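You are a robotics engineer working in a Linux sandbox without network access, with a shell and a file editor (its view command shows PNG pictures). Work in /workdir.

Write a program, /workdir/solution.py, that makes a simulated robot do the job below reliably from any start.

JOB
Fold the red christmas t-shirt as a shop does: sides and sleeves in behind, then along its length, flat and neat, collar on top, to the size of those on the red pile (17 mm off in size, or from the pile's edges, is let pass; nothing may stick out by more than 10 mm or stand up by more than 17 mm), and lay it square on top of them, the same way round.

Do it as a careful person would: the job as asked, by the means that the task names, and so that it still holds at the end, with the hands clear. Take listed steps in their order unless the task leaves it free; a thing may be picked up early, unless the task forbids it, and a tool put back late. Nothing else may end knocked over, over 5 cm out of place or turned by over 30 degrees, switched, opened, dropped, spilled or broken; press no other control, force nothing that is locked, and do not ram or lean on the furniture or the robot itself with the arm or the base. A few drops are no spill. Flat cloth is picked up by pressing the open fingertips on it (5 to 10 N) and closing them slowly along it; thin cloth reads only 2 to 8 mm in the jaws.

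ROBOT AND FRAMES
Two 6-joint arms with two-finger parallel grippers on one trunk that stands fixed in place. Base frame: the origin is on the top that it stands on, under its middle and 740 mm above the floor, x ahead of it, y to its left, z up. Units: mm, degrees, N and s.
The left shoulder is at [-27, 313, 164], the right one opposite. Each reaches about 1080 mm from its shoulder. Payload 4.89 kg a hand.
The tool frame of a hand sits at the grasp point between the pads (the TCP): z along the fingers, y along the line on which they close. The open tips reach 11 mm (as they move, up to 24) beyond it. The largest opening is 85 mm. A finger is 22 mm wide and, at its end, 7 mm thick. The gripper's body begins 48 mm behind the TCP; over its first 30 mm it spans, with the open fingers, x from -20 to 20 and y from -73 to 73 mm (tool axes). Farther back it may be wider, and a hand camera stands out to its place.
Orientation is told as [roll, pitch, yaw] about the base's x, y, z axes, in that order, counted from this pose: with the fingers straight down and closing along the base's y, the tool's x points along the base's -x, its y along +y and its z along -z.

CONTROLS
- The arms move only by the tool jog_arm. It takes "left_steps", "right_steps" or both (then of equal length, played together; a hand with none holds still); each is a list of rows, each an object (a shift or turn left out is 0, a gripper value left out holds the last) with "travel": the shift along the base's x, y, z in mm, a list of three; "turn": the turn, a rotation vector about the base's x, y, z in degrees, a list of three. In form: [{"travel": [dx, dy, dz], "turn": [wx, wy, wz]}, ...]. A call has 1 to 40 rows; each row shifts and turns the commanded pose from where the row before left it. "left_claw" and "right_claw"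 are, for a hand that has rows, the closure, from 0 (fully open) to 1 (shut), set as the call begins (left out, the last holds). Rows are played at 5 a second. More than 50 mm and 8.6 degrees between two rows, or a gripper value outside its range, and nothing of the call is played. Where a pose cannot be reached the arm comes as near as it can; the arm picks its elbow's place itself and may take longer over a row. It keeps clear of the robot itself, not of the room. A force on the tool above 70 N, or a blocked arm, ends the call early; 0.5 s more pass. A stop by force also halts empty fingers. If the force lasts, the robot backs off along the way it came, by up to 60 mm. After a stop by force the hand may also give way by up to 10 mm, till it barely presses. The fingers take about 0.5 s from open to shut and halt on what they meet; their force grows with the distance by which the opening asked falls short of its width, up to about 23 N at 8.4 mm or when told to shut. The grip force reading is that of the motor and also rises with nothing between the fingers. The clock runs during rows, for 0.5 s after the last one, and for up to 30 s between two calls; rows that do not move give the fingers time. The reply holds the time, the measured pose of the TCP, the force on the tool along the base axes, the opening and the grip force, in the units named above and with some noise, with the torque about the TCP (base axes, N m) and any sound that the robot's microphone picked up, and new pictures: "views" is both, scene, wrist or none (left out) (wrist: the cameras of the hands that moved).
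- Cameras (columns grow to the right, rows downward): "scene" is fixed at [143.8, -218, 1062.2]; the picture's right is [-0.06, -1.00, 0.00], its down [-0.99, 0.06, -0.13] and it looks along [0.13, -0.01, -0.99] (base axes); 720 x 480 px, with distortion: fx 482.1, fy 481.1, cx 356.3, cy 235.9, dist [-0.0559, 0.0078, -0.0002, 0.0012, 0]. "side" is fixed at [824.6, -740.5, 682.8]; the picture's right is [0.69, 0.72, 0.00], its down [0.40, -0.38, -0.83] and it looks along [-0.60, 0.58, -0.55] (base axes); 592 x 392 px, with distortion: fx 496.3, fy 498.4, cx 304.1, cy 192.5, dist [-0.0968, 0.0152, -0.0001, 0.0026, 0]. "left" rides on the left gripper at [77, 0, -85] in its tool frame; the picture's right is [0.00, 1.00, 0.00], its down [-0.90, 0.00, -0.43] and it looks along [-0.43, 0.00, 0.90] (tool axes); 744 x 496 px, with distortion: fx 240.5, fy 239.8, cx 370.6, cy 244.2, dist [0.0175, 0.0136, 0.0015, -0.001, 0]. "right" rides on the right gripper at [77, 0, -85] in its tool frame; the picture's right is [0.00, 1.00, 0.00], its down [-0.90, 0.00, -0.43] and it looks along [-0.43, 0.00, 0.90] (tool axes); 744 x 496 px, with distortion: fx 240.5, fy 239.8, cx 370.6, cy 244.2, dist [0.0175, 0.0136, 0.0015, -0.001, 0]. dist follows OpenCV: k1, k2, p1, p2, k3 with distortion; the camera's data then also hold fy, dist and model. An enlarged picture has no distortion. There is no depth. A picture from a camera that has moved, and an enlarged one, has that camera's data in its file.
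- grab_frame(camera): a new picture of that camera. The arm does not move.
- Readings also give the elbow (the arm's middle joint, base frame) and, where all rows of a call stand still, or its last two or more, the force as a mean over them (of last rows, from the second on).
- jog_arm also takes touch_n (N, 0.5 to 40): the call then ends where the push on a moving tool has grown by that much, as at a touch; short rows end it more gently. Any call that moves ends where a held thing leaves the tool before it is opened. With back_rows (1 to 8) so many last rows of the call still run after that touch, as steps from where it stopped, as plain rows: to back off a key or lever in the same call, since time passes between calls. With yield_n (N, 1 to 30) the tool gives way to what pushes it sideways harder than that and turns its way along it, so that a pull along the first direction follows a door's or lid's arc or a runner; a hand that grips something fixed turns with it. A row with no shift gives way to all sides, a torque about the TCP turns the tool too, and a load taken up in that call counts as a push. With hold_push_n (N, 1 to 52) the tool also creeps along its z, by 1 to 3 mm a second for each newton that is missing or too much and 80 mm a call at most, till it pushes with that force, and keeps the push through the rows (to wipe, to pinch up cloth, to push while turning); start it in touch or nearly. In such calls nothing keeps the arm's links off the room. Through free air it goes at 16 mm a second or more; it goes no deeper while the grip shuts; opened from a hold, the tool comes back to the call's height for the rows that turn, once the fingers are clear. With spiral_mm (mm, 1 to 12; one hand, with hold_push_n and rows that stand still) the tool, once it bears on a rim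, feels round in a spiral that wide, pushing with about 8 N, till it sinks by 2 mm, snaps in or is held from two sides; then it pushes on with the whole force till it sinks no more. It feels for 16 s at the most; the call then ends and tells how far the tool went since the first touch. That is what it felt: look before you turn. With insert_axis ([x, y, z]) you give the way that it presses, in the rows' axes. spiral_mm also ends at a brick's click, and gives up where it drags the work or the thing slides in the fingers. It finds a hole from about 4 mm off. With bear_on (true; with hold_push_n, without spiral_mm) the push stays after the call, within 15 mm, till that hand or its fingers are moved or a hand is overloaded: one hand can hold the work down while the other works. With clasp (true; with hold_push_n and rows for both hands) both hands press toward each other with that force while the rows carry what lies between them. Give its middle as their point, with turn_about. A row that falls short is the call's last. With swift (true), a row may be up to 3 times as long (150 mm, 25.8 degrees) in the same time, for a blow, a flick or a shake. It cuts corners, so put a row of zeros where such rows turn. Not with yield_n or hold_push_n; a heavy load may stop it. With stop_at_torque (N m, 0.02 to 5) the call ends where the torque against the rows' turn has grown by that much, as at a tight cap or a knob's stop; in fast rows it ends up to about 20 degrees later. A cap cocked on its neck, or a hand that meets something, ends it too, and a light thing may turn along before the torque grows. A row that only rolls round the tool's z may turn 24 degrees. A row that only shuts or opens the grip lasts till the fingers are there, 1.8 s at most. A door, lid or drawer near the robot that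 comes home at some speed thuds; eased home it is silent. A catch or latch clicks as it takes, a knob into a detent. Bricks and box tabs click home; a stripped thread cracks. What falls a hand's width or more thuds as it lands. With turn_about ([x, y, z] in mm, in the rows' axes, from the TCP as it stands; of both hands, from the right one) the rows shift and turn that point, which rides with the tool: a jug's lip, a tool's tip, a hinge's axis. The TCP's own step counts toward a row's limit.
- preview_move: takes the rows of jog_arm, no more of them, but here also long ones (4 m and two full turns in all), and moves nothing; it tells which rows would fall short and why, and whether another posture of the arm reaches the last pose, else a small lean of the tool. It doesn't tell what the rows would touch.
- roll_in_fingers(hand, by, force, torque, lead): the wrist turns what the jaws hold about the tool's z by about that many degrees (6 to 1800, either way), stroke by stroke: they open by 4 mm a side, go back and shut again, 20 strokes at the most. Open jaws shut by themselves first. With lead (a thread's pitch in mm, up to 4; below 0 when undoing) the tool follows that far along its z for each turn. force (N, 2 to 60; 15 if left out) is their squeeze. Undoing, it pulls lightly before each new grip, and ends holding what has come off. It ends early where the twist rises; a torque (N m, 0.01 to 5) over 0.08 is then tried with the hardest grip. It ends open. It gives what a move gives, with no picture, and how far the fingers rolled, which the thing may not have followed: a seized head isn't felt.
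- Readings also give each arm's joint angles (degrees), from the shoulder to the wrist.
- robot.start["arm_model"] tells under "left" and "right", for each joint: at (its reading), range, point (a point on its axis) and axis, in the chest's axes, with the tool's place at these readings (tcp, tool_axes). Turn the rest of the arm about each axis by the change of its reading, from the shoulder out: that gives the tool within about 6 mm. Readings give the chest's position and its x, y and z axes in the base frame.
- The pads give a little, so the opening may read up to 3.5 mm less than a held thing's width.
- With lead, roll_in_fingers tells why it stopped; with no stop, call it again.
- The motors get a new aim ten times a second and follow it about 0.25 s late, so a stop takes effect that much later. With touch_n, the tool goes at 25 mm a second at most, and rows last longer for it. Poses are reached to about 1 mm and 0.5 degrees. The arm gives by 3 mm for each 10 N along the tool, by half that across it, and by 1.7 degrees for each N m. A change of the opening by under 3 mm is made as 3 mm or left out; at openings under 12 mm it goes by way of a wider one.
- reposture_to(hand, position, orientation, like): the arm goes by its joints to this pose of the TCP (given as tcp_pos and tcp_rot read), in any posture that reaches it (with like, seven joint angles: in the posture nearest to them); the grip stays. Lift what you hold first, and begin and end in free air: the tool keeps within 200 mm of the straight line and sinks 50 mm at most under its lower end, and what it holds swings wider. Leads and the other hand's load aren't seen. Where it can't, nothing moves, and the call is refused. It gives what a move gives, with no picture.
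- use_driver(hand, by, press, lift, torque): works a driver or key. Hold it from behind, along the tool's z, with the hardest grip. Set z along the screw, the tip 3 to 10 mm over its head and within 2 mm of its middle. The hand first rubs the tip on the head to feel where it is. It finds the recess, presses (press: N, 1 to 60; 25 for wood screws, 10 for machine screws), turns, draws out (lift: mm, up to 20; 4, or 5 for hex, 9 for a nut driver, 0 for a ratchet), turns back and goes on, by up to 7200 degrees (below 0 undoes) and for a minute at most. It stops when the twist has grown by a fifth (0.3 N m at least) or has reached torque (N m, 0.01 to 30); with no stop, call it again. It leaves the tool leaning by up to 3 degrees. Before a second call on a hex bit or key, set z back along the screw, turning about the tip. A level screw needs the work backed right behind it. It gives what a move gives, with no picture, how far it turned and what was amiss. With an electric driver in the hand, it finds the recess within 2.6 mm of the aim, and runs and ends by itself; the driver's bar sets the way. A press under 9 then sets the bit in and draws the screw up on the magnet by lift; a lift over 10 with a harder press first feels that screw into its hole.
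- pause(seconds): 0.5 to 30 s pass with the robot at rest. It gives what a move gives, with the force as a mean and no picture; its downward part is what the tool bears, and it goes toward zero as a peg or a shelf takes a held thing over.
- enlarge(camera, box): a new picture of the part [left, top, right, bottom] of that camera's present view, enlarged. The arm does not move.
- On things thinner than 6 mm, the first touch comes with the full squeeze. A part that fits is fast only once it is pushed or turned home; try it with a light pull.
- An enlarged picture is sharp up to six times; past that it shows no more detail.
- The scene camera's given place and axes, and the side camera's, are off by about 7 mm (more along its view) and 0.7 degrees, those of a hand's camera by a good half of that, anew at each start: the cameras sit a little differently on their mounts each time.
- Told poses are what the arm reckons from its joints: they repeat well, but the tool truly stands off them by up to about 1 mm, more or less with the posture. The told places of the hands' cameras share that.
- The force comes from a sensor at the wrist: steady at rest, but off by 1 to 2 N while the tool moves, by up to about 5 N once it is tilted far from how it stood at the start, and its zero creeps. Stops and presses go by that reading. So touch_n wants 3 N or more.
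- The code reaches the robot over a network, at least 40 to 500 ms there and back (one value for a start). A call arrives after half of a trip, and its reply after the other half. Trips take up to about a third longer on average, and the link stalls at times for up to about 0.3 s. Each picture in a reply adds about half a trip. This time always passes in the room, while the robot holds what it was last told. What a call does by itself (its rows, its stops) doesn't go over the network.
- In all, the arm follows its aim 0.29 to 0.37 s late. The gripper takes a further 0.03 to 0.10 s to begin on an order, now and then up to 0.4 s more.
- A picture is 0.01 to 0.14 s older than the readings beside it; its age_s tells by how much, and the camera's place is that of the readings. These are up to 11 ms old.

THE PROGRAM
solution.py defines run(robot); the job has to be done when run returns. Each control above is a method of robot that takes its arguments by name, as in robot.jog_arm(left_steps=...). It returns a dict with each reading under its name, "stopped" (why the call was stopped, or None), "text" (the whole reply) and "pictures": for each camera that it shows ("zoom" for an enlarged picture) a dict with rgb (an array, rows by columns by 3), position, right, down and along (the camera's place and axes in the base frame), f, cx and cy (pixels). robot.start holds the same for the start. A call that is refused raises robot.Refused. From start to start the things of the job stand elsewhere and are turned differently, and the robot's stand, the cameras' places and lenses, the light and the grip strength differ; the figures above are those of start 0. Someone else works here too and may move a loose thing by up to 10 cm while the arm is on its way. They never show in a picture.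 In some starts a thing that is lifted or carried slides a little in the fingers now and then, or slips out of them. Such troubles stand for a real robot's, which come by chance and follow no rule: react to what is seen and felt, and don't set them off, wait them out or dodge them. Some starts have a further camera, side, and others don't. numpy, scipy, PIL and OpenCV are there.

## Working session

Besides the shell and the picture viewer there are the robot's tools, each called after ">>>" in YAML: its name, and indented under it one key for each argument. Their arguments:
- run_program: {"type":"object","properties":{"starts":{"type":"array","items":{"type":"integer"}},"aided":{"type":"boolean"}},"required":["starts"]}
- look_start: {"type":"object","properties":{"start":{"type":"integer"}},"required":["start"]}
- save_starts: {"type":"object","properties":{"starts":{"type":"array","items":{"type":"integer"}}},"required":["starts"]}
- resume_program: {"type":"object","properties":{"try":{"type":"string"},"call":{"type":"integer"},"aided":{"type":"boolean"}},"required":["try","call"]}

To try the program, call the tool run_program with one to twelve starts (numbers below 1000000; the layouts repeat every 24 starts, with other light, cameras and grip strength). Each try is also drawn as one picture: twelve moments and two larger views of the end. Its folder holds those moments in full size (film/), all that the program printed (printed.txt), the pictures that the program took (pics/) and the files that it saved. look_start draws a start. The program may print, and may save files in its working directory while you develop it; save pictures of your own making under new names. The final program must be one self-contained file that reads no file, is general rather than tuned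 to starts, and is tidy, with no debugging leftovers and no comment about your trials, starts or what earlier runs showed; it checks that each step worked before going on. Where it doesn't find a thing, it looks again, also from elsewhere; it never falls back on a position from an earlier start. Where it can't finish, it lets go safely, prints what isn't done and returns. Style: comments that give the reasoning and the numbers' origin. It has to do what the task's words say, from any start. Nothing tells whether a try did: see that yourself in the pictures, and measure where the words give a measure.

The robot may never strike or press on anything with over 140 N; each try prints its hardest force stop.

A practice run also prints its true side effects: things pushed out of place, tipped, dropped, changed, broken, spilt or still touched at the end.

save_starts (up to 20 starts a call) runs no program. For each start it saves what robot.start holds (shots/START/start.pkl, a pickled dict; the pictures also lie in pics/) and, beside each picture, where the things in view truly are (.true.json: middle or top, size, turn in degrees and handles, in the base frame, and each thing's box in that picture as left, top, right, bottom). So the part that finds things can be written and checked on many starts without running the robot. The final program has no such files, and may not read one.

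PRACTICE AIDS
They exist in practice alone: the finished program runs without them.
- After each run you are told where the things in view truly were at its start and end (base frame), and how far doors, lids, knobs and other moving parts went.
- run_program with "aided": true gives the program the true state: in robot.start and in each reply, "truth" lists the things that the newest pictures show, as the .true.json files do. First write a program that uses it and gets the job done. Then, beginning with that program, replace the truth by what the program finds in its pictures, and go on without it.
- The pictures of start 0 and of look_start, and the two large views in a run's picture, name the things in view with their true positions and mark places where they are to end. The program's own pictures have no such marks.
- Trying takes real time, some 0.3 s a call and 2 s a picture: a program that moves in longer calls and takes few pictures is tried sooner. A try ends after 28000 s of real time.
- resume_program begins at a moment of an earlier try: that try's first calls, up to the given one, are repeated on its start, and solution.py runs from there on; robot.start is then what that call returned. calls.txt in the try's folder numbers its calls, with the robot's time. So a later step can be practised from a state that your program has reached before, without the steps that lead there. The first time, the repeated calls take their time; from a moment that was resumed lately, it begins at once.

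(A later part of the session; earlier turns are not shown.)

```bash
cd /workdir; cat src/a_head.py src/b_arm.py src/c_move.py
```

```text
import contextlib
import itertools
from collections import namedtuple

import cv2
import numpy as np
from scipy import ndimage, optimize, spatial, stats
from scipy.spatial.transform import Rotation

HANDS = ("left", "right")
UP = np.array([0.0, 0.0, 1.0])


class Trouble(Exception):
    """A step did not work; the caller looks again and decides anew."""


class Missed(Trouble):
    """The fingers caught no cloth and have left it as it lay."""


class Unheld(Missed):
    """Not even a first hold on the shirt was found."""


class Unseen(Trouble):
    """The shirt is nowhere on the table."""


def unit(v):
    v = np.asarray(v, float)
    return v / (np.linalg.norm(v, axis=-1, keepdims=True) + 1e-9)


def heading(degrees):
    return np.stack([np.cos(np.radians(degrees)), np.sin(np.radians(degrees))], -1)


def angle(v):
    return np.degrees(np.arctan2(v[..., 1], v[..., 0]))


def wrap(degrees):
    return (degrees + 180) % 360 - 180


def across(v):
    """v turned a quarter turn anticlockwise."""
    return np.stack([-v[..., 1], v[..., 0]], -1)


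def length(v):
    return np.linalg.norm(v, axis=-1)


# ---------------------------------------------------------------------------
# The arms' shape. A hand's pose is six numbers: the place of the shut
# fingertips, the yaw, and the lean (degrees towards x and y) of the wrist.
# ---------------------------------------------------------------------------

TIP = 24.0                      # shut fingertips beyond the TCP (data sheet)
BASES = np.array([[60.0, 420.0, 0.0], [60.0, -420.0, 0.0]])
# Link lengths as robot.start["arm_model"] gives them.
SHOULDER_Z, UPPER_ARM, FOREARM, WRIST_OFFSET, WRIST_LINK, TOOL_LINK = 164, 425, 392.2, 133.3, 100, 242


def tool_axes(pose):
    yaw, lean = np.radians(pose[..., 3]), np.radians(pose[..., 4:6])
    tilt = length(lean)[..., None] + 1e-9
    k = np.concatenate([across(lean), 0 * tilt], -1) / tilt

    def tilted(x, y):
        v = np.stack([x, y, 0 * x], -1)
        along = (k * v).sum(-1, keepdims=True)
        return v * np.cos(tilt) + np.cross(k, v) * np.sin(tilt) + k * along * (1 - np.cos(tilt))

    x, y = tilted(-np.cos(yaw), -np.sin(yaw)), tilted(-np.sin(yaw), np.cos(yaw))
    return x, y, np.cross(x, y)


def tcp_frame(pose):
    """The TCP's place, and its turn counted from the fingers-down pose."""
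    x, y, z = tool_axes(pose)
    return pose[..., :3] - TIP * z, Rotation.from_matrix(np.stack([-x, y, -z], -1))


# Each link is a row of balls: (name, radius, count). The radii are those at
# which preview_move begins to report that the arm would meet the robot.
LINKS = [("shoulder", 90, 2), ("upper", 70, 8), ("elbow", 55, 3), ("forearm", 48, 9),
         ("wrist1", 44, 4), ("wrist2", 44, 3), ("wrist3", 44, 3), ("body", 38, 2),
         ("knuckles", 15, 5), ("finger", 11, 3), ("finger", 11, 3), ("camera", 15, 2),
         ("load", 0, 3)]
BALL_LINK = np.array([name for name, _, n in LINKS for _ in range(n)])
BALL_RADIUS = np.array([float(r) for _, r, n in LINKS for _ in range(n)])
# The robot's fixed parts: both bases, and the foot, bracket and pole between them.
STAND = [((60, 420, 20), (60, 420, 175), 100, 3), ((60, -420, 20), (60, -420, 175), 100, 3),
         ((0, 0, 10), (0, 0, 50), 55, 2), ((-80, 0, 78), (25, 0, 78), 28, 4),
         ((-8, 0, 80), (-200, 0, 790), 38, 18)]
STAND_BALLS = np.concatenate([np.linspace(a, b, n) for a, b, _, n in STAND])
STAND_RADIUS = np.array([float(r) for _, _, r, n in STAND for _ in range(n)])


def arm_shape(hand, pose, gap):
    """The arm's balls, and how far (about mm) its joints are from their ends."""
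    x, y, z = tool_axes(pose)
    side = (-1, 1)[hand]
    tcp = pose[..., :3] - TIP * z
    wrist3 = tcp - TOOL_LINK * z
    out = (wrist3 - BASES[hand])[..., :2]
    swing = angle(out) - side * np.degrees(np.arcsin(np.minimum(WRIST_OFFSET / length(out), 1)))
    ahead = np.concatenate([heading(swing), 0 * swing[..., None]], -1)
    inward = side * np.cross(UP, ahead)
    link = unit(side * np.cross(z, inward))
    wrist2 = wrist3 - WRIST_LINK * link
    shoulder = BASES[hand] + SHOULDER_Z * UP + 0 * tcp
    far, high = ((wrist2 - shoulder) * ahead).sum(-1), (wrist2 - shoulder)[..., 2]
    reach = np.hypot(far, high)
    rise = np.arctan2(high, far) + np.arccos(np.clip(
        (UPPER_ARM ** 2 + reach ** 2 - FOREARM ** 2) / (2 * UPPER_ARM * reach), -1, 1))
    elbow = shoulder + UPPER_ARM * (np.cos(rise)[..., None] * ahead + np.sin(rise)[..., None] * UP)
    wrist1 = wrist2 - WRIST_OFFSET * inward
    roll = np.degrees(np.arctan2(-(y * link).sum(-1), -(x * link).sum(-1)))
    roll = pose[..., 3] - swing + wrap(roll - pose[..., 3] + swing)
    knuckle, finger, end = (42 + 18 * gap / 85) * y, (gap / 2 + 6) * y, (12 - 12 * gap / 85) * z
    ends = [(shoulder + 70 * inward, shoulder + 142 * inward),
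            (shoulder + 138 * inward, elbow + 138 * inward),
            (elbow + 150 * inward, elbow + 7 * inward), (elbow + 7 * inward, wrist1 + 7 * inward),
            (wrist1 - 10 * inward, wrist2), (wrist2 - 20 * link, wrist3 - 30 * link),
            (wrist3 - 15 * z, tcp - 165 * z), (tcp - 130 * z, tcp - 95 * z),
            (tcp - 63 * z - knuckle, tcp - 63 * z + knuckle),
            (tcp - 35 * z + finger, tcp + end + finger), (tcp - 35 * z - finger, tcp + end - finger),
            (tcp + 80 * x - 92 * z, tcp + 50 * x - 110 * z), (pose[..., :3] - 40 * UP, pose[..., :3] - 140 * UP)]
    balls = np.concatenate([np.linspace(a, b, n, axis=-2) for (a, b), (_, _, n) in zip(ends, LINKS)], -2)
    # A nearly straight elbow is slow, and the last joint ends at 175 degrees.
    slack = np.stack([810 - reach, reach - 130, 2 * (172 - np.abs(roll)), 2 * (165 - np.abs(swing))], -1)
    return balls, slack


def least_distances(loaded):
    """For each ball of the arms, how near each ball of the robot may come.
    The load is the folded shirt that hangs under a hand."""
    n = len(BALL_RADIUS)
    least = np.tile(BALL_RADIUS, 2)[:, None] + np.r_[BALL_RADIUS, BALL_RADIUS, STAND_RADIUS]
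    root, load = np.isin(BALL_LINK, ("shoulder", "upper")), BALL_LINK == "load"
    arm = root | np.isin(BALL_LINK, ("elbow", "forearm"))
    hand = ~arm & ~load & (BALL_LINK != "wrist1")
    tested = np.zeros(least.shape, bool)
    tested[:n, n:2 * n] = np.outer(~load, ~load) | loaded * (np.outer(load, root) | np.outer(root, load))
    for k in (0, n):
        tested[k:k + n, k:k + n] = np.outer(hand | loaded * load, root)
        tested[k:k + n, 2 * n:] = (~root & ~load)[:, None]
    # Two arms that move together lag unequally; the long links sweep widest.
    least[:n, n:2 * n] += 10 + 25 * np.logical_or.outer(*[arm & ~root] * 2)
    least[np.tile(load, 2)] -= 12   # cloth needs none of the margin that the robot keeps
    return np.where(tested, least, -1e3)


LEAST = least_distances(False), least_distances(True)
MAY_TOUCH = np.tile(np.isin(BALL_LINK, ("finger", "load")), 2)


def crowding(poses, gaps, walls, loaded, margin):
    """For pairs of poses [n, 2, 6]: a penalty for links that come nearer than
    the margin to anything, its slope by each pose, and each pair's least room."""
    nudged = poses[None] + 0.1 * np.r_[np.zeros((1, 6)), np.eye(6)][:, None, None]
    shapes = [arm_shape(h, nudged[:, :, h], gaps[h]) for h in (0, 1)]
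    balls = np.concatenate([s[0][0] for s in shapes], 1)
    count, n = balls.shape[:2]
    others = np.concatenate([balls, np.broadcast_to(STAND_BALLS, (count,) + STAND_BALLS.shape)], 1)
    square = ((balls ** 2).sum(-1)[:, :, None] + (others ** 2).sum(-1)[:, None]
              - 2 * balls @ others.transpose(0, 2, 1))
    s, i, j = np.nonzero(square < np.maximum(LEAST[loaded] + margin, 0) ** 2 - 1e-3)
    apart = balls[s, i] - others[s, j]
    depth = LEAST[loaded][i, j] + margin - length(apart)
    push = np.zeros(others.shape)
    np.add.at(push, (s, i), -2 * depth[:, None] * unit(apart))
    np.add.at(push, (s, j), 2 * depth[:, None] * unit(apart))
    push, penalty, worst = push[:, :n], (depth ** 2).sum(), np.zeros(count)
    np.maximum.at(worst, s, depth)
    radius = np.tile(BALL_RADIUS, 2)
    for normal, offset in walls + [(-UP, 0.0)]:
        depth = np.maximum(balls @ normal + radius + margin - offset, 0)
        if normal[2]:
            depth[:, MAY_TOUCH] = 0
        push += 2 * depth[..., None] * normal
        penalty, worst = penalty + (depth ** 2).sum(), np.maximum(worst, depth.max(1))
    slope = np.zeros(poses.shape)
    for h, (moved, slack) in enumerate(shapes):
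        depth = np.maximum(margin - slack[0], 0)
        penalty, worst = penalty + (depth ** 2).sum(), np.maximum(worst, depth.max(1))
        slope[:, h] = 10 * (np.einsum("ksbx,sbx->sk", moved[1:] - moved[0], push[:, h * n // 2:(h + 1) * n // 2])
                            - np.einsum("ksb,sb->sk", slack[1:] - slack[0], 2 * depth))
    return penalty, slope, margin - worst


# How far a waypoint may give to make room, at the same cost each: mm in x, y,
# z, then degrees of yaw, of lean across and of lean along the closing line.
PINCHING = (0, 0, 0, 5, 12, 3)
TIPPING = (0, 0, 0, 10, 12, 3)
SLIDING = (0, 0, 0, 40, 15, 15)
HOLDING = (0, 0, 0, 5, 15, 15)
ALOFT = (0, 0, 0, 12, 30, 30)
VIEWING = (25, 25, 15, 15, 5, 5)
PASSING = (100, 100, 30, 60, 30, 30)
IDLE = (150, 150, 80, 90, 30, 30)


def at(place, z, yaw, lean=(0, 0), give=HOLDING):
    """A waypoint: a pose, followed by how far it may give."""
    return np.r_[place[0], place[1], z, yaw, lean, give].astype(float)


def make_room(way, gaps, walls, loaded=False, margin=14.0, behind=False):
    """Bend waypoints [n, 2, 12] as little as needed for the whole way to be
    free. Gives the poses, the cost of the bending and the least room."""
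    wish, count = way[..., :6], len(way)
    basis = np.einsum("nhk,kl->nhkl", way[..., 6:], np.eye(6))
    basis[..., 4, 4:] = way[..., 10:11] * heading(wish[..., 3])
    basis[..., 5, 4:] = way[..., 11:12] * heading(wish[..., 3] + 90)
    step = np.diff(wish, axis=0)
    travel = length(step[..., :3]) + 2 * length(step[..., 3:])
    along = np.concatenate([[0]] + [k + np.arange(1, m + 1) / m for k, m in
                                    enumerate(np.ceil(travel.max(1) / 70 + 0.1))])
    blend = np.maximum(1 - np.abs(along[:, None] - np.arange(count)), 0)
    # A change of 10 degrees in 100 mm costs as much as one unit of give.
    stiff = np.r_[0, 0, 0, 0.3, 1, 1] / (travel[..., None] + 10)

    def bent(x):
        return np.einsum("nhk,nhkl->nhl", x.reshape(count, 2, 6), basis)

    def cost(x):
        bend = bent(x)
        penalty, slope, _ = crowding(np.einsum("sn,nhk->shk", blend, wish + bend), gaps, walls, loaded, margin)
        slope = np.einsum("sn,shk->nhk", blend, slope) / 4
        change = np.diff(bend, axis=0)
        slope[1:] += 2 * stiff * change
        slope[:-1] -= 2 * stiff * change
        return (x @ x + penalty / 4 + (stiff * change ** 2).sum(),
                2 * x + np.einsum("nhl,nhkl->nhk", slope, basis).ravel())

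    # Close to its own base an arm has to lean outwards, so the search starts there;
    # with a load, also towards the other arm, which swings the shoulder out of its way.
    # Or the arm reaches round behind its base, and leaves the front to the other.
    out = wish[..., :2] - BASES[:, :2]
    lean = unit(out + (100, 0) - loaded * BASES[:, :2]) * np.maximum(300 + 50 * loaded - length(out), 0)[..., None] / 5
    if behind:
        close = np.clip((230 - length(out)) / 100, 0, 1)[..., None]
        lean += close * (np.sign(BASES[:, :2]) * (-22, -12) - lean) + close[:, ::-1] * (45, 0)
    first = np.zeros(wish.shape)
    first[..., 4:] = np.einsum("nhkl,nhl->nhk", basis[..., 4:, 4:], lean) / np.maximum(way[..., 10:], 15) ** 2
    first = first.ravel() if loaded else min(first.ravel(), 0 * first.ravel(), key=lambda x: cost(x)[0])
    best = optimize.minimize(cost, first, jac=True, method="L-BFGS-B",
                             options={"maxiter": 90, "ftol": 1e-4})
    poses = wish + bent(best.x)
    room = crowding(np.einsum("sn,nhk->shk", blend, poses), gaps, walls, loaded, margin)[2]
    if not way[0, :, 6:].any():     # from a tight place, any way that is no tighter will do
        room = room - min(room[0] - 1, 0)
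    return poses, best.fun, room.min()

# ---------------------------------------------------------------------------
# Moving the arms
# ---------------------------------------------------------------------------

OPEN = 85.0                     # the largest opening
CLEAR = 90.0                    # fingertips this high pass over any heap of one shirt
Choice = namedtuple("Choice", "cost way hands gap")


def parked(hand, yaw=0.0):
    """Out of the way: ahead of the arm's own base and above all cloth, and so
    far out that its shoulder is swung away from the table's middle."""
    return at((340, 1.35 * BASES[hand, 1]), 260, yaw, give=IDLE)


def lowest(pose, gap):
    """The z of a pose at which its fingers touch the table. A leaning fingertip
    (22 mm wide) touches with its corner, and open fingers are shorter than
    shut ones by about gap^2 / 900."""
    sideways, lengthways = np.abs(heading(pose[3] + np.array([0, 90])) @ np.radians(pose[4:6]))
    return 11 * sideways + (gap / 2 + 5) * lengthways - gap ** 2 / 900


class Arms:
    """Both arms, with the poses and openings that were last asked of them."""

    def __init__(self, robot):
        self.robot, self.reply = robot, robot.start
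        self.poses, self.gaps, self.holding, self.walls = np.zeros((2, 6)), [OPEN, OPEN], [], []
        self.read_back()

    def reading(self, hand, name):
        return np.asarray(self.reply[HANDS[hand] + "_" + name], float)

    def read_back(self):
        """Take the measured poses for the commanded ones."""
        for hand in (0, 1):
            turn = Rotation.from_euler("xyz", self.reading(hand, "tcp_rot"), degrees=True)
            back = turn.apply(UP)
            lean = unit(back[:2]) * np.degrees(np.arccos(min(back[2], 1)))
            yaw = (Rotation.from_rotvec([*across(lean), 0], degrees=True).inv() * turn).as_rotvec(degrees=True)[2]
            yaw = self.poses[hand, 3] + wrap(yaw - self.poses[hand, 3])
            self.poses[hand] = np.r_[self.reading(hand, "tcp_pos") - TIP * back, yaw, lean]

    def here(self, hand, shift=(0, 0, 0), give=HOLDING):
        return np.r_[self.poses[hand] + np.r_[shift, 0, 0, 0], give]

    @staticmethod
    def rows(poses, step, turn_step):
        """Both hands' rows from the first pair of poses through the others."""
        rows, frames = [[], []], [tcp_frame(p) for p in poses[0]]
        for start, end in zip(poses, poses[1:]):
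            change = end - start
            turn = np.abs(change[:, 3]) + length(change[:, 4:])
            count = int(np.ceil(max((length(change[:, :3]) + 0.45 * turn).max() / step, turn.max() / turn_step) - 0.001))
            for k in range(1, count + 1):
                for hand in (0, 1):
                    place, rot = tcp_frame(start[hand] + change[hand] * k / count)
                    rows[hand].append({"travel": (place - frames[hand][0]).tolist(),
                                       "turn": (rot * frames[hand][1].inv()).as_rotvec(degrees=True).tolist()})
                    frames[hand] = place, rot
        return rows

    def in_reach(self, poses):
        """Whether the robot's own check passes the way from here too."""
        for coarse in (1, 1.5, 2, 3, 5):
            left, right = self.rows([self.poses, *poses], 45 * coarse, 10 * coarse)
            if len(left) <= 40:
                break
        text = self.robot.preview_move(left_steps=left, right_steps=right)["text"] if left else ""
        if "fall short" in text: log("    preview", len(left), text[:350])  # DEV
        return "fall short" not in text

    def plan(self, tracks):
        """A free way from here through {hand: waypoints}, and its cost. A hand
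        without a track steps aside if it is empty and in the way."""
        count = len(next(iter(tracks.values())))
        way = []
        for hand in (0, 1):
            aside = HOLDING if hand in self.holding or self.poses[hand, 2] < CLEAR - 5 else (150, 150, 0, 90, 30, 30)
            way.append([self.here(hand, give=np.zeros(6))]
                       + list(tracks.get(hand, [self.here(hand, give=aside)] * count)))
        # The balls are only a likeness: where the robot objects, more room is left.
        for margin in (14, 26, 40):
            poses, cost, room = make_room(np.stack(way, 1), self.gaps, self.walls, False, margin)
            if room < 0:
                break
            if self.in_reach(poses[1:]):
                return poses[1:], cost
        raise Trouble("there is no free way")

    def play(self, poses, step=45, gaps=(), rest=0, mend=True, **options):
        """Go through pairs of poses, by at most `step` mm a row, with new
        openings {hand: gap}; then stand still for `rest` rows."""
        for hand in gaps:
            self.gaps[hand] = gaps[hand]
        rows = [some + [{}] * max(rest, not some) for some in self.rows([self.poses, *poses], step, 8)]
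        self.poses, short = poses[-1].copy(), False
        for k in range(0, len(rows[0]), 40):
            for hand, name in enumerate(HANDS):
                options.update({name + "_steps": rows[hand][k:k + 40], name + "_claw": 1 - self.gaps[hand] / OPEN})
            self.reply = self.robot.jog_arm(**options)
            trace_reply(self)  # DEV
            short |= "out of reach" in self.reply["text"]
            if self.reply["stopped"]:
                self.read_back()
                if "touch_n" in options:
                    return
                raise Trouble("a move ended early: %s" % self.reply["stopped"])
        if short:
            # Falling short on the way does no harm if the hands get there in the end.
            self.read_back()
            off = np.abs(self.poses - poses[-1]).max()
            log("short", self.poses - poses[-1])  # DEV
            if off > (25 if mend else 5):
                raise Trouble("a place is out of reach")
            if off > 2 and mend:
                self.play(poses[-1:], mend=False)

    def move(self, tracks, **options):
        self.play(self.plan(tracks)[0], **options)

    def shift(self, shifts, **options):
        """Short straight moves: {hand: [dx, dy, dz]}."""
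        self.move({hand: [self.here(hand, shift)] for hand, shift in shifts.items()}, **options)

    def way_to(self, goals):
        """Poses by which empty hands go up, over and through {hand: waypoints};
        where that way is barred, they go higher or by their parking places."""
        rise = {h: self.here(h, (0, 0, max(0, CLEAR - self.poses[h, 2])), ALOFT) for h in goals}
        tries = []
        for detour in (0, 1, 2):
            tracks = {}
            for h, goal in goals.items():
                via = [np.r_[rise[h][:6] + (goal[0] - rise[h])[:6] * t, PASSING] for t in (1 / 3, 2 / 3)]
                for point in via:
                    point[2], point[8] = max(point[2], CLEAR + 20) + 120 * (detour == 1), 0
                    if detour == 2:
                        point[:3] = parked(h)[:3]
                tracks[h] = [rise[h], *via, *goal]
            try:
                tries.append(self.plan(tracks))
            except Trouble:
                continue
            if tries[-1][1] < 20:
                break
        if not tries:
            raise Trouble("there is no free way")
        return min(tries, key=lambda found: found[1])[0]

    def choices(self, way, gap, orders=None, loaded=False, margin=14.0, behind=False):
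        """Share out the tracks of a way [n, 1 or 2, 12] among the hands. The
        jaws close alike at yaws half a turn apart, so those are tried too.
        Gives each Choice that can be bent to be free, the least strained first."""
        way, choices = np.array(way), []
        for order in orders or ([(0, 1), (1, 0)] if way.shape[1] == 2 else [(0,), (1,)]):
            if len(order) == 2 and (way[:, order[1], 1] - way[:, order[0], 1]).max() > 150:
                continue            # the arms would cross
            turned = []
            for k, hand in enumerate(order):
                options = [way[:, k] + np.eye(12)[3] * 180 * n for n in range(-3, 4)]
                turned.append([t for t in options if arm_shape(hand, t[:, :6], gap)[1][:, 2].min() > -70])
            for tracks in itertools.product(*turned):
                pairs = np.array([[self.here(h) if h in self.holding else parked(h) for h in (0, 1)]] * len(way))
                pairs[:, order] = np.stack(tracks, 1)
                pairs[..., :6], cost, room = make_room(pairs, [gap, gap], self.walls, loaded, margin, behind)
                if room >= 5:
                    cost += sum(abs(pairs[0, h, 3] - self.poses[h, 3]) for h in order) / 200
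                    choices.append(Choice(cost, pairs, list(order), gap))
        return sorted(choices, key=lambda choice: choice.cost)

    def choose(self, way, gap, orders=None):
        for choice in self.choices(way, gap, orders):
            log("choice", choice.cost, choice.hands)  # DEV
            return choice
        raise Trouble("the hands can't reach there")

    def approach(self, choice):
        """Poses by which the hands come to the choice's first waypoints."""
        first, hands = choice.way[0], choice.hands
        goals = {h: [np.r_[first[h, :2], max(CLEAR, first[h, 2] + 60), first[h, 3:6], ALOFT], first[h]] for h in hands}
        for other in {0, 1} - set(hands) - set(self.holding):
            goals[other] = [first[other]] * 2
        for hand in hands:
            self.gaps[hand] = choice.gap
        return self.way_to(goals)

    def press(self, choice, thickness=0.0, force=7.5):
        """Press the fingertips on the cloth at the choice's first waypoints."""
        hands, gap = choice.hands, choice.gap
        *over, last = self.approach(choice)

        def down_to(z):
            target = last.copy()
            for h in hands:
                target[h, 2] += z + thickness + lowest(last[h], gap)
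            return target

        def pushes():
            return np.array([self.reading(h, "wrist_force")[2] for h in hands])

        self.play([*over, down_to(30), down_to(8), down_to(0)])
        # The arm gives 0.3 mm a newton. Loose cloth gives more and a leaning
        # finger may jam, so each step tells how long the next has to be.
        stiffness = np.full(len(hands), 3.3)
        for _ in range(9):
            before = pushes()
            good = (before > 0.67 * force) & (before < 1.5 * force)
            if good.all():
                return
            step = np.where(good, 0, np.clip((force - before) / stiffness, -3, 3))
            target = self.poses.copy()
            target[hands, 2] -= step
            self.play([target])
            stiffness = np.clip(np.abs(pushes() - before) / (np.abs(step) + 0.01), 0.8, 20)

    def pinch(self, choice, outward, thickness=0.0, least=0.8):
        """Press and close; `outward` points from each hold to the cloth's edge.
        The jaws then have to read more than `least`."""
        hands, gap = choice.hands, choice.gap
        self.press(choice, thickness)
        target = self.poses.copy()
        target[hands, 2] += [lowest(target[h], 0) - lowest(target[h], gap) for h in hands]
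        self.play([target], gaps={h: 0 for h in hands}, rest=3)
        self.holding += hands
        if not self.holds(least):
            self.release(30 * outward, gap, hands, 20)
            raise Missed("the fingers did not catch the cloth")

    def holds(self, least=0.8):
        # Empty jaws read 0; this cloth reads 1.5 mm or more.
        return all(self.reading(h, "finger_gap") > least for h in self.holding)

    def check_hold(self, least=0.8):
        if not self.holds(least):
            raise Trouble("the cloth has slipped from a hand")

    def follow(self, way, **options):
        """Carry the cloth through pairs of waypoints."""
        self.move(dict(enumerate(zip(*way))), **options)
        self.check_hold()

    def stretch(self, most):
        """Draw the hands apart till the cloth is taut. Gives their distance."""
        apart = self.poses[0, :2] - self.poses[1, :2]
        shift = np.r_[unit(apart) * (most - length(apart)) / 2, 0]
        self.shift({0: shift, 1: -shift}, step=8, touch_n=3)
        self.read_back()
        self.check_hold()
        log("span", length(self.poses[0, :2] - self.poses[1, :2]))  # DEV
        return length(self.poses[0, :2] - self.poses[1, :2])

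    def release(self, wipe=(0, 0), gap=30.0, hands=None, rise=0.0):
        """Open a little, and rise clear. The edge that was held stands between
        the jaws; a low stroke of each hand by `wipe` lays it down first."""
        hands = list(self.holding if hands is None else hands)
        self.holding = [h for h in self.holding if h not in hands]
        if hands:
            self.play([self.poses], gaps={h: gap for h in hands})
            self.move({h: [self.here(h, (*stroke, rise)), self.here(h, (*stroke, 50), ALOFT)]
                       for h, stroke in zip(hands, np.broadcast_to(wipe, (len(hands), 2)))}, step=14)

    def set_down(self, place):
        """After trouble: lower whatever is still held at a place, let go and rise."""
        self.read_back()
        holding = [h for h in self.holding if self.reading(h, "finger_gap") > 0.5]
        if holding and self.poses[holding, 2].max() > CLEAR:
            shift = place - self.poses[holding, :2].mean(0)
            for tracks in ({h: [self.here(h, (0, 0, max(0, 450 - self.poses[h, 2])), ALOFT),
                                self.here(h, (*shift, max(0, 450 - self.poses[h, 2])), ALOFT),
                                self.here(h, (*shift, CLEAR - self.poses[h, 2]), ALOFT)] for h in holding},
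                           {h: [self.here(h, (0, 0, CLEAR - self.poses[h, 2]), PASSING)] for h in holding}):
                with contextlib.suppress(Trouble):
                    self.move(tracks)
                    break
        with contextlib.suppress(Trouble):
            self.release(hands=[h for h in (0, 1) if h in self.holding or self.poses[h, 2] < CLEAR - 5])
```

```bash
cd /workdir; cat src/d_see.py src/dev.py src/z_dev.py
```

```text
# ---------------------------------------------------------------------------
# Seeing. Pictures are redrawn as maps of a level plane, in base coordinates.
# ---------------------------------------------------------------------------

CELL = 1.5                      # mm; about a hand camera's pixel from 360 mm
MAP = np.stack(np.meshgrid(np.arange(-150, 720, CELL), np.arange(-680, 680, CELL), indexing="ij"), -1)
SPACING = 4.0                   # mm between the points of an outline


class Frame:
    """A place and a direction on the table: w counts along it, u to its right."""

    def __init__(self, origin, axis):
        self.origin, self.axis = np.array(origin, float), unit(axis)
        self.right = -across(self.axis)

    def __call__(self, u, w):
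        return self.origin + np.multiply.outer(u, self.right) + np.multiply.outer(w, self.axis)

    def local(self, points):
        return (points - self.origin) @ np.stack([self.right, self.axis], -1)


class Box(Frame):
    """The smallest rectangle round some points, its axis nearest to `hint`."""

    def __init__(self, points, hint):
        turn = cv2.minAreaRect(points.astype(np.float32))[2]
        axes = heading(turn + 90.0 * np.arange(4))
        super().__init__((0, 0), axes[np.argmax(axes @ hint)])
        inside = self.local(points)
        self.origin = self(*(inside.min(0) + inside.max(0)) / 2)
        self.size = np.ptp(inside, axis=0)

    def corners(self, margin=0.0):
        return self(*(np.array([[-1, -1], [1, -1], [1, 1], [-1, 1]]) * (self.size / 2 + margin)).T)

    def distance(self, points):
        """How far points lie outside the rectangle (below 0 inside)."""
        out = np.abs(self.local(points)) - self.size / 2
        return length(np.maximum(out, 0)) + np.minimum(out.max(-1), 0)


def cells(points):
    """Points as OpenCV wants them on a map."""
    return np.round((points - MAP[0, 0]) / CELL)[..., ::-1].astype(np.int32)


def filled(polygon):
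    return cv2.fillPoly(np.zeros(MAP.shape[:2], np.uint8), [cells(polygon)], 1) > 0


def resampled(loop):
    """A closed line as evenly spaced points, anticlockwise."""
    if (across(loop) * np.roll(loop, -1, 0)).sum() < 0:
        loop = loop[::-1]
    loop = np.r_[loop, loop[:1]]
    arc = np.r_[0, np.cumsum(length(np.diff(loop, axis=0)))]
    steps = np.arange(0, arc[-1] - SPACING / 2, SPACING)
    return np.stack([np.interp(steps, arc, loop[:, k]) for k in (0, 1)], -1)


def outward(loop, reach=2):
    return -across(unit(np.roll(loop, -reach, 0) - np.roll(loop, reach, 0)))


def outlines(mask, least_area):
    """The outlines of a mask's patches, largest first."""
    found = cv2.findContours(mask.astype(np.uint8), cv2.RETR_EXTERNAL, cv2.CHAIN_APPROX_NONE)[0]
    loops = []
    for contour in sorted(found, key=cv2.contourArea, reverse=True):
        if cv2.contourArea(contour) * CELL ** 2 >= least_area:
            loop = MAP[contour[:, 0, 1], contour[:, 0, 0]]
            loop = resampled(ndimage.gaussian_filter1d(loop, 1.0, axis=0, mode="wrap"))
            loops.append(loop + outward(loop) * CELL / 2)   # the contour runs through the last cells inside
    return loops


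def redness(rgb):
    """About 0.7 on the cloth and near 0 on the table, in light and shade alike."""
    return (rgb[..., 0] - rgb[..., 1:].max(-1)) / (rgb[..., 0] + 8)


RED = 0.3                       # the redness of an even mix of cloth and table


class View:
    """A picture with its camera; `mount` corrects the camera's told place
    (mm) and axes (degrees), and `balls` are the robot's links at the time."""

    def __init__(self, picture, mount=np.zeros(6), balls=STAND_BALLS, radii=STAND_RADIUS):
        self.picture, self.balls, self.radii = picture, balls, radii
        axes = np.stack([picture[k] for k in ("right", "down", "along")], -1)
        self.place = picture["position"] + axes @ mount[:3]
        self.axes = axes @ Rotation.from_rotvec(mount[3:], degrees=True).as_matrix()
        self.maps = {}

    def pixels(self, points, z):
        p = self.picture
        ray = (points - self.place[:2]) @ self.axes[:2] + (z - self.place[2]) * self.axes[2]
        x, y = (ray[..., k] / np.maximum(ray[..., 2], 1) for k in (0, 1))
        k1, k2, p1, p2, k3 = p.get("dist", np.zeros(5))
        r2 = np.minimum(x * x + y * y, 5)
        scale = 1 + r2 * (k1 + r2 * (k2 + r2 * k3))
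        return (p["f"] * (x * scale + 2 * p1 * x * y + p2 * (r2 + 2 * x * x)) + p["cx"],
                p.get("fy", p["f"]) * (y * scale + p1 * (r2 + 2 * y * y) + 2 * p2 * x * y) + p["cy"])

    def map(self, z):
        """The colours of the plane at height z; black outside the picture."""
        if z not in self.maps:
            columns, rows = (np.float32(v) for v in self.pixels(MAP, z))
            rgb = cv2.remap(np.float32(self.picture["rgb"]), columns, rows, cv2.INTER_LINEAR)
            self.maps[z] = cv2.GaussianBlur(rgb, (0, 0), 0.8)
        return self.maps[z]

    def red(self, z):
        return ndimage.binary_opening(redness(self.map(z)) > RED)

    def shows(self, points, z):
        """Whether points are in the picture and not behind the robot."""
        columns, rows = self.pixels(points, z)
        height, width = self.picture["rgb"].shape[:2]
        rays = np.c_[points, np.full(len(points), z)] - self.place
        balls = self.balls - self.place
        depth = unit(rays) @ balls.T
        hidden = ((depth > self.radii + 40) & (depth < length(rays)[:, None])
                  & (length(balls) ** 2 - depth ** 2 < self.radii ** 2)).any(1)
        return ~hidden & (columns > 5) & (columns < width - 5) & (rows > 5) & (rows < height - 5)

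    def onto(self, points, z, new_z):
        """Where points of the map at height z lie if they truly are at new_z."""
        return self.place[:2] + (points - self.place[:2]) * (new_z - self.place[2]) / (z - self.place[2])

    def trees(self, z):
        """The middles of the printed trees: green patches on a white disc."""
        rgb = self.map(z)
        green = (rgb[..., 1] - rgb[..., 0]) / (rgb[..., 1] + 8) > 0.13
        green &= rgb[..., 1] > rgb[..., 2]
        labels, count = ndimage.label(ndimage.binary_closing(ndimage.binary_opening(green), iterations=5))
        areas = np.bincount(labels.ravel()) * CELL ** 2
        return [MAP[labels == k].mean(0) for k in range(1, count + 1) if 500 < areas[k] < 5000]


# ---------------------------------------------------------------------------
# The shirt and the pile
# ---------------------------------------------------------------------------

# Half of the shirt as it lies flat, measured in pictures: u from its middle
# line, w from its hem.
HEM_CORNER, ARMPIT, CUFF_CORNER = np.array([160.0, 0]), np.array([162.0, 257]), np.array([200.0, 250])
SLEEVE_TIP, SHOULDER, NECK = np.array([243.0, 338]), np.array([130.0, 400]), np.array([47.0, 437])
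HALF = np.array([HEM_CORNER, ARMPIT, CUFF_CORNER, SLEEVE_TIP, SHOULDER, NECK, (25, 429), (0, 427)])
PATTERN = resampled(np.r_[HALF, HALF[-2::-1] * (-1, 1)])
PRINT_RADIUS, PRINT_W = 67.0, 280.0
FOLDED = np.array([182.0, 222.0])   # only to know the pile by; its size is then measured


def find_pile(view, z):
    """Among the printed trees, the one that a red rectangle surrounds best:
    (score from 0 to 1, the tree's place, the rectangle), or None."""
    u, w = (g.ravel() for g in np.meshgrid(np.arange(-125, 126, 6.0), np.arange(-145, 146, 6.0)))
    tree_w = -55.0                  # the tree lies this far from the pile's middle, away from the collar
    out = np.maximum(np.abs(u) - FOLDED[0] / 2, np.abs(w) - FOLDED[1] / 2)
    disc = np.hypot(u, w - tree_w) - PRINT_RADIUS
    inside, outside = (out < -6) & (disc > 6) & (w < 90), (out > 8) | (disc < -8)
    red, best = view.red(z), None
    for tree in view.trees(z):
        for turn in range(0, 360, 4):
            frame = Frame(tree - tree_w * heading(turn), heading(turn))
            column, row = np.clip(cells(frame(u, w)), 0, np.array(red.shape[::-1]) - 1).T
            score = red[row, column][inside].mean() - red[row, column][outside].mean()
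            if best is None or score > best[0]:
                best = score, tree, frame
    if best is None:
        return None
    return best[0], best[1], Box(best[2](*(FOLDED / 2 * [[-1, -1], [1, -1], [1, 1], [-1, 1]]).T), best[2].axis)


def depth_in(loop, points):
    """How far points lie inside an outline (below 0 outside)."""
    distance, nearest = spatial.cKDTree(loop).query(points)
    return distance * np.sign(((loop[nearest] - points) * outward(loop)[nearest]).sum(-1))


CLOTH_Z = 3.0                   # the height of a flat shirt's outline


class Sight:
    """The shirt in one picture: its outline, and which points of it are true
    edges rather than the end of what shows."""

    def __init__(self, view, red, outline, seen):
        self.view, self.red, self.outline, self.seen = view, red, outline, seen
        self.middle = MAP[filled(outline)].mean(0)
        self.search, self.normals = spatial.cKDTree(outline), outward(outline)
        self.frame = self.off = None

    def compare(self, model, frame):
        """For each point of a model outline: its place, the nearest point of
        this outline, and how far off that is (99 if it is no such edge)."""
        points = frame(*model.T)
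        off, nearest = self.search.query(points)
        facing = ((frame(*outward(model).T) - frame.origin) * self.normals[nearest]).sum(1)
        return points, nearest, np.where(self.seen[nearest] & (facing > 0.7), off, 99)

    def settle(self, model, frame, part=1.0):
        """Shift and turn a frame till that part of the model lies on the outline."""
        for tolerance in (20, 14, 10, 7, 7):
            points, nearest, off = self.compare(model, frame)
            weight, normal = part * np.exp(-(off / tolerance) ** 2 / 2), self.normals[nearest]
            middle = np.average(points, 0, part + np.zeros(len(points)))
            rows = np.c_[normal, (across(points - middle) * normal).sum(1) / 200]
            error = ((self.outline[nearest] - points) * normal).sum(1)
            step = np.linalg.solve((rows.T * weight) @ rows + 0.5 * np.eye(3), (rows.T * weight) @ error)
            frame = Frame(frame.origin + step[:2] + across(frame.origin - middle) * step[2] / 200,
                          frame.axis + across(frame.axis) * step[2] / 200)
        return frame

    def find(self, model, part, frame):
        """Where a part of a model outline lies, near a frame; and the share of it that agrees."""
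        frames = [self.settle(model, Frame(frame(0, w), frame.axis), part) for w in (0, -20, 20)]
        return max(((f, (self.compare(model, f)[2][part] < 6).mean()) for f in frames), key=lambda found: found[1])

    def guesses(self):
        """Frames in which 160 mm of the outline look like the pattern round a corner."""
        window, count = np.arange(-20, 21), len(self.outline)
        pieces = (self.outline @ (1, 1j))[(np.arange(count)[:, None] + window) % count]
        middles = pieces.mean(1)
        pieces = pieces - middles[:, None]
        for corner in [c * (side, 1) for c in (HEM_CORNER, SLEEVE_TIP, NECK) for side in (-1, 1)]:
            piece = (PATTERN @ (1, 1j))[(np.argmin(length(PATTERN - corner)) + window) % len(PATTERN)]
            match = pieces @ np.conj(piece - piece.mean())
            misfit = (np.abs(pieces) ** 2).sum(1) - 2 * np.abs(match)
            dips = np.flatnonzero(misfit == ndimage.minimum_filter1d(misfit, 15, mode="wrap"))
            for k in dips[np.argsort(misfit[dips])][:4]:
                turn = match[k] / abs(match[k])
                origin = middles[k] - turn * piece.mean()
                yield Frame((origin.real, origin.imag), (-turn.imag, turn.real))

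    def fit(self, flat_x, guesses):
        """Lay the flat pattern on the outline so that as much of it as possible
        agrees. Only between the two flat_x need the cloth lie flat."""
        self.seen = self.seen & (self.outline[:, 0] > flat_x[0])

        def score(frame):
            points, _, off = self.compare(PATTERN, frame)
            stray = depth_in(PATTERN, frame.local(self.outline)) < -25
            missing = (depth_in(self.outline, points) < -20) & (points[:, 0] > flat_x[0] + 30) & (points[:, 0] < flat_x[1])
            return np.exp(-(off / 8) ** 2 / 2).sum() - 0.3 * stray.sum() - 0.4 * missing.sum()

        self.frame = max((self.settle(PATTERN, guess) for guess in guesses), key=score)
        self.off = self.compare(PATTERN, self.frame)[2]
        snap_sight(self)  # DEV

    def agreement(self, part):
        """The share of a part of the pattern that the outline follows."""
        return (self.off[part] < 9).sum() / max(len(self.off[part]), 1)

    def print_shows(self, frame):
        """Whether the cloth is not all red where the print would be."""
        inside = ndimage.binary_erosion(filled(self.outline), iterations=5)
        inside &= length(MAP - frame(0, PRINT_W)) < PRINT_RADIUS + 10
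        return (inside & ~self.red).sum() * CELL ** 2 > 120

    def hem(self, flat_from):
        """A straight edge from whose ends two sides run off squarely, the
        trunk's width apart, can only be the hem. Gives those ends, or None."""
        line, count = self.outline, len(self.outline)
        sharp = self.sharpness(8)
        corners = np.flatnonzero((sharp == ndimage.maximum_filter1d(sharp, 13, mode="wrap")) & (sharp > 7))
        found = []
        for i, j in itertools.permutations(corners, 2):
            frame = Frame(line[i], across(line[j] - line[i]))
            bow = np.abs(frame.local(line[np.arange(i, i + (j - i) % count) % count])[:, 1]).max()
            sides = np.array([frame.local(line[k % count]) for k in (i - np.arange(8, 26), j + np.arange(8, 26))])
            slant = np.abs(angle(sides[:, -1] - sides[:, 0]) - 90).max()
            width = np.diff(sides[..., 0].mean(1))[0]
            # Room is left for a turned corner, and for pleats along the trunk; for
            # deeper ones where the cloth is known not to be bunched up.
            pleats = 58 if min(line[i, 0], line[j, 0]) > flat_from + 80 > 0 else 30
            if bow < 32 and slant < 25 and -pleats < width - 2 * HEM_CORNER[0] < 12:
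                found.append((bow + slant, i, j))
        return line[list(min(found)[1:])] if found else None

    def sharpness(self, reach):
        """How far each point stands out from the chord between its neighbours."""
        chord = (np.roll(self.outline, reach, 0) + np.roll(self.outline, -reach, 0)) / 2
        return ((self.outline - chord) * self.normals).sum(1)

    def tip(self, k):
        """Outline point k as a tip: its place and the way into the cloth."""
        near = self.outline[(k + np.arange(-12, 13)) % len(self.outline)]
        return self.outline[k], unit(near.mean(0) - self.outline[k])

    def farthest(self, direction, near, reach):
        """The outline's tip in a direction, within reach of a place; or None."""
        close = length(self.outline - near) < reach
        if close.any():
            return self.tip(np.argmax(np.where(close, self.outline @ direction, -np.inf)))
        return None

    def corner(self, local):
        """The outline's tip at a corner of the pattern, if that corner lies flat."""
        place, near = self.frame(*local), length(PATTERN - local) < 50
        tip = self.farthest(self.frame(*unit(local - (0, 200))) - self.frame.origin, place, 50)
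        if tip is None or not self.seen.any():
            return None
        # A pleat may have shifted the corner; it then still has the pattern's shape.
        off = spatial.cKDTree(self.outline[self.seen]).query(self.frame(*PATTERN[near].T) + tip[0] - place)[0]
        return tip if self.agreement(near) > 0.6 or (off < 8).mean() > 0.85 else None

    def tips(self):
        """The outline's tips, those that stand out most first."""
        score = length(self.outline - self.middle) + 2 * self.sharpness(10)
        score = np.where(ndimage.minimum_filter1d(self.seen, 5, mode="wrap"), score, 0)
        peaks = np.flatnonzero((score == ndimage.maximum_filter1d(score, 21, mode="wrap")) & (score > 0))
        return [self.tip(k) for k in peaks[np.argsort(-score[peaks])]]


import os, time, traceback, pickle
START=int(os.getcwd().split('start')[-1]) if 'start' in os.getcwd() else 0
LAY=START%24; VAR=START//24
def log(*a):
    f1=lambda x:np.round(np.asarray(x,float),2 if np.abs(x).max()<2 else 0 if np.size(x)>3 and np.abs(x).max()>50 else 1).tolist() if isinstance(x,(np.ndarray,float,np.floating)) and np.size(x) else [f'{q.name}:{q.lineno}' for q in x] if isinstance(x,list) and x and hasattr(x[0],'lineno') else tuple(f1(y) for y in x) if isinstance(x,tuple) else x
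    with open('log.txt','a') as f: print(*[str(f1(x)).replace('.0,',',').replace('.0]',']') for x in a],file=f)
def trace_reply(s):
    l=s.reply; I=lambda v:str([int(round(x)) for x in v]).replace(' ','')
    names=[f.name for f in traceback.extract_stack()[-7:-1] if f.name not in ('play','move','jog','run','job','shift')]
    log('  ','/'.join(names[-2:]),l['time_s'],*[f"| {I(s.poses[k])} F{I(l[h+'_wrist_force'])} {l[h+'_finger_gap']}/{l[h+'_grip_force']:.0f}" for k,h in enumerate(HANDS)])
    ex=[x for x in l['text'].split('\n') if not x.startswith(('left_','right_','chest','time_s','left joints','right joints','stops so','picture')) and 'as much as was asked' not in x]
    if ex and ex!=['']: log('    !',str(ex)[:260])
    global TRUTH
    for t in l.get('truth') or []:
        if 'own_corners' in t and 'christmas' in t['name']: TRUTH=t; log('    T',t.get('own_corners'),t.get('neck'),t.get('lies_open'),t.get('top_z'))
TRUTH={}; COUNT=[0]
def snap(name,view,z,c,half,lines=(),dots=()):
    s=half/200; g=np.stack(np.meshgrid(c[0]+half-s*np.arange(400),c[1]+half-s*np.arange(400),indexing='ij'),-1)
    im=cv2.remap(view.picture['rgb'],*(np.float32(v) for v in view.pixels(g,z)),cv2.INTER_CUBIC)[:,:,::-1].copy()
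    px=lambda p:np.round((np.array(c)+half-p)/s)[...,::-1].astype(np.int32)
    for l in lines: cv2.polylines(im,[px(l)],True,(255,255,0))
    for p,col in dots: cv2.circle(im,tuple(map(int,px(p))),0,col,-1)
    for k,p in enumerate(TRUTH.get('own_corners',[]) if name=='shirt' else []): cv2.circle(im,tuple(map(int,px(np.array(p[:2])))),4,(0,255,255) if k<2 else (255,255,0),-1)
    cv2.putText(im,f"top {TRUTH.get('top_z')}",(300,392),0,.5,(0,255,255),1)
    COUNT[0]+=1; cv2.imwrite(f's{COUNT[0]:02d}_{name}.png',im); log('snap',COUNT[0],name,'top',TRUTH.get('top_z'))
def snap_sight(s):
    o=s.outline; half=max(170,np.ptp(o,axis=0).max()/2+45)
    dots=[(p,(0,255,0) if e<9 else (255,0,0)) for p,e in zip(s.frame(*PATTERN.T),s.off)] if s.frame else []
    snap(s.name,s.view,s.z,(o.min(0)+o.max(0))/2,half,dots=dots+[(p,(0,255,255)) for p in o[~s.seen]])
def side_zoom(A,name,c,half):
    p=SIDE or A.robot.start['pictures'].get('side')
    if p is None: return
    X=np.array([*c,20])[:3]-p['position']; z=X@p['along']
    u=p['cx']+p['f']*(X@p['right'])/z; v=p['cy']+p['f']*(X@p['down'])/z; d=half*p['f']/z; H,W=392,592
    try:
        q=A.robot.enlarge(camera='side',box=[int(max(0,u-d)),int(max(0,v-d*.8)),int(min(W,u+d)),int(min(H,v+d*.8))])
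        COUNT[0]+=1; cv2.imwrite(f's{COUNT[0]:02d}_z{name}.png',q['pictures']['zoom']['rgb'][:,:,::-1])
    except Exception as e: log('zoom',str(e)[:100])
SIDE=None
class Done(Exception): pass
def save_table(t):
    d={k:v for k,v in t.__dict__.items() if k!='arms'}; d['pile']=(t.pile.corners(),t.pile.axis)
    p=t.arms.robot.start['pictures'].get('side'); d['sidecam']=d.get('sidecam') or (p and {k:v for k,v in p.items() if k!='rgb'})
    pickle.dump(d,open('table.pkl','wb'))
def hand_zoom(A,name):
    side_zoom(A,name,(*A.poses[np.argmax(np.abs(A.poses[:,1])),:2],20),90)
def wrists(A,name,views):
    COUNT[0]+=1; pickle.dump(([v.picture for v in views],A.poses.copy()),open(f'w{COUNT[0]:02d}_{name}.pkl','wb'))
def save_final(table,view):
    COUNT[0]+=1; pickle.dump((view.picture,view.place,view.axes,table.pile.corners(),table.pile.axis,table.top,table.tree),open(f'w{COUNT[0]:02d}_final.pkl','wb'))
def log_truth(table):
    T=table.arms.robot.grab_frame(camera="scene").get("truth") or []
    s=[t for t in T if 'christmas' in t['name']]; p=sorted([t for t in T if 'folded' in t['name']],key=lambda t:-t['centre'][2])
    if s and p:
        f=Frame(p[0]['centre'][:2],heading(p[0]['yaw']+90.)); c=f.local(np.array(s[0]['corners'],float)[:,:2])
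        log("TRUTH corners",c,"thick",s[0]['top_z']-42,"neck",f.local(np.array(s[0]['neck'][:2],float)),"pile err",f.local(table.pile.origin),float(wrap(angle(table.pile.axis)-angle(f.axis))))
_run=run
def run(robot):
    t0=time.time(); c0=time.process_time()
    try: _run(robot)
    except Done: pass
    except Exception as e: log('EXC',traceback.format_exc()[-900:]); print('EXC',str(e)[:150])
    log('real',time.time()-t0,time.process_time()-c0)
```

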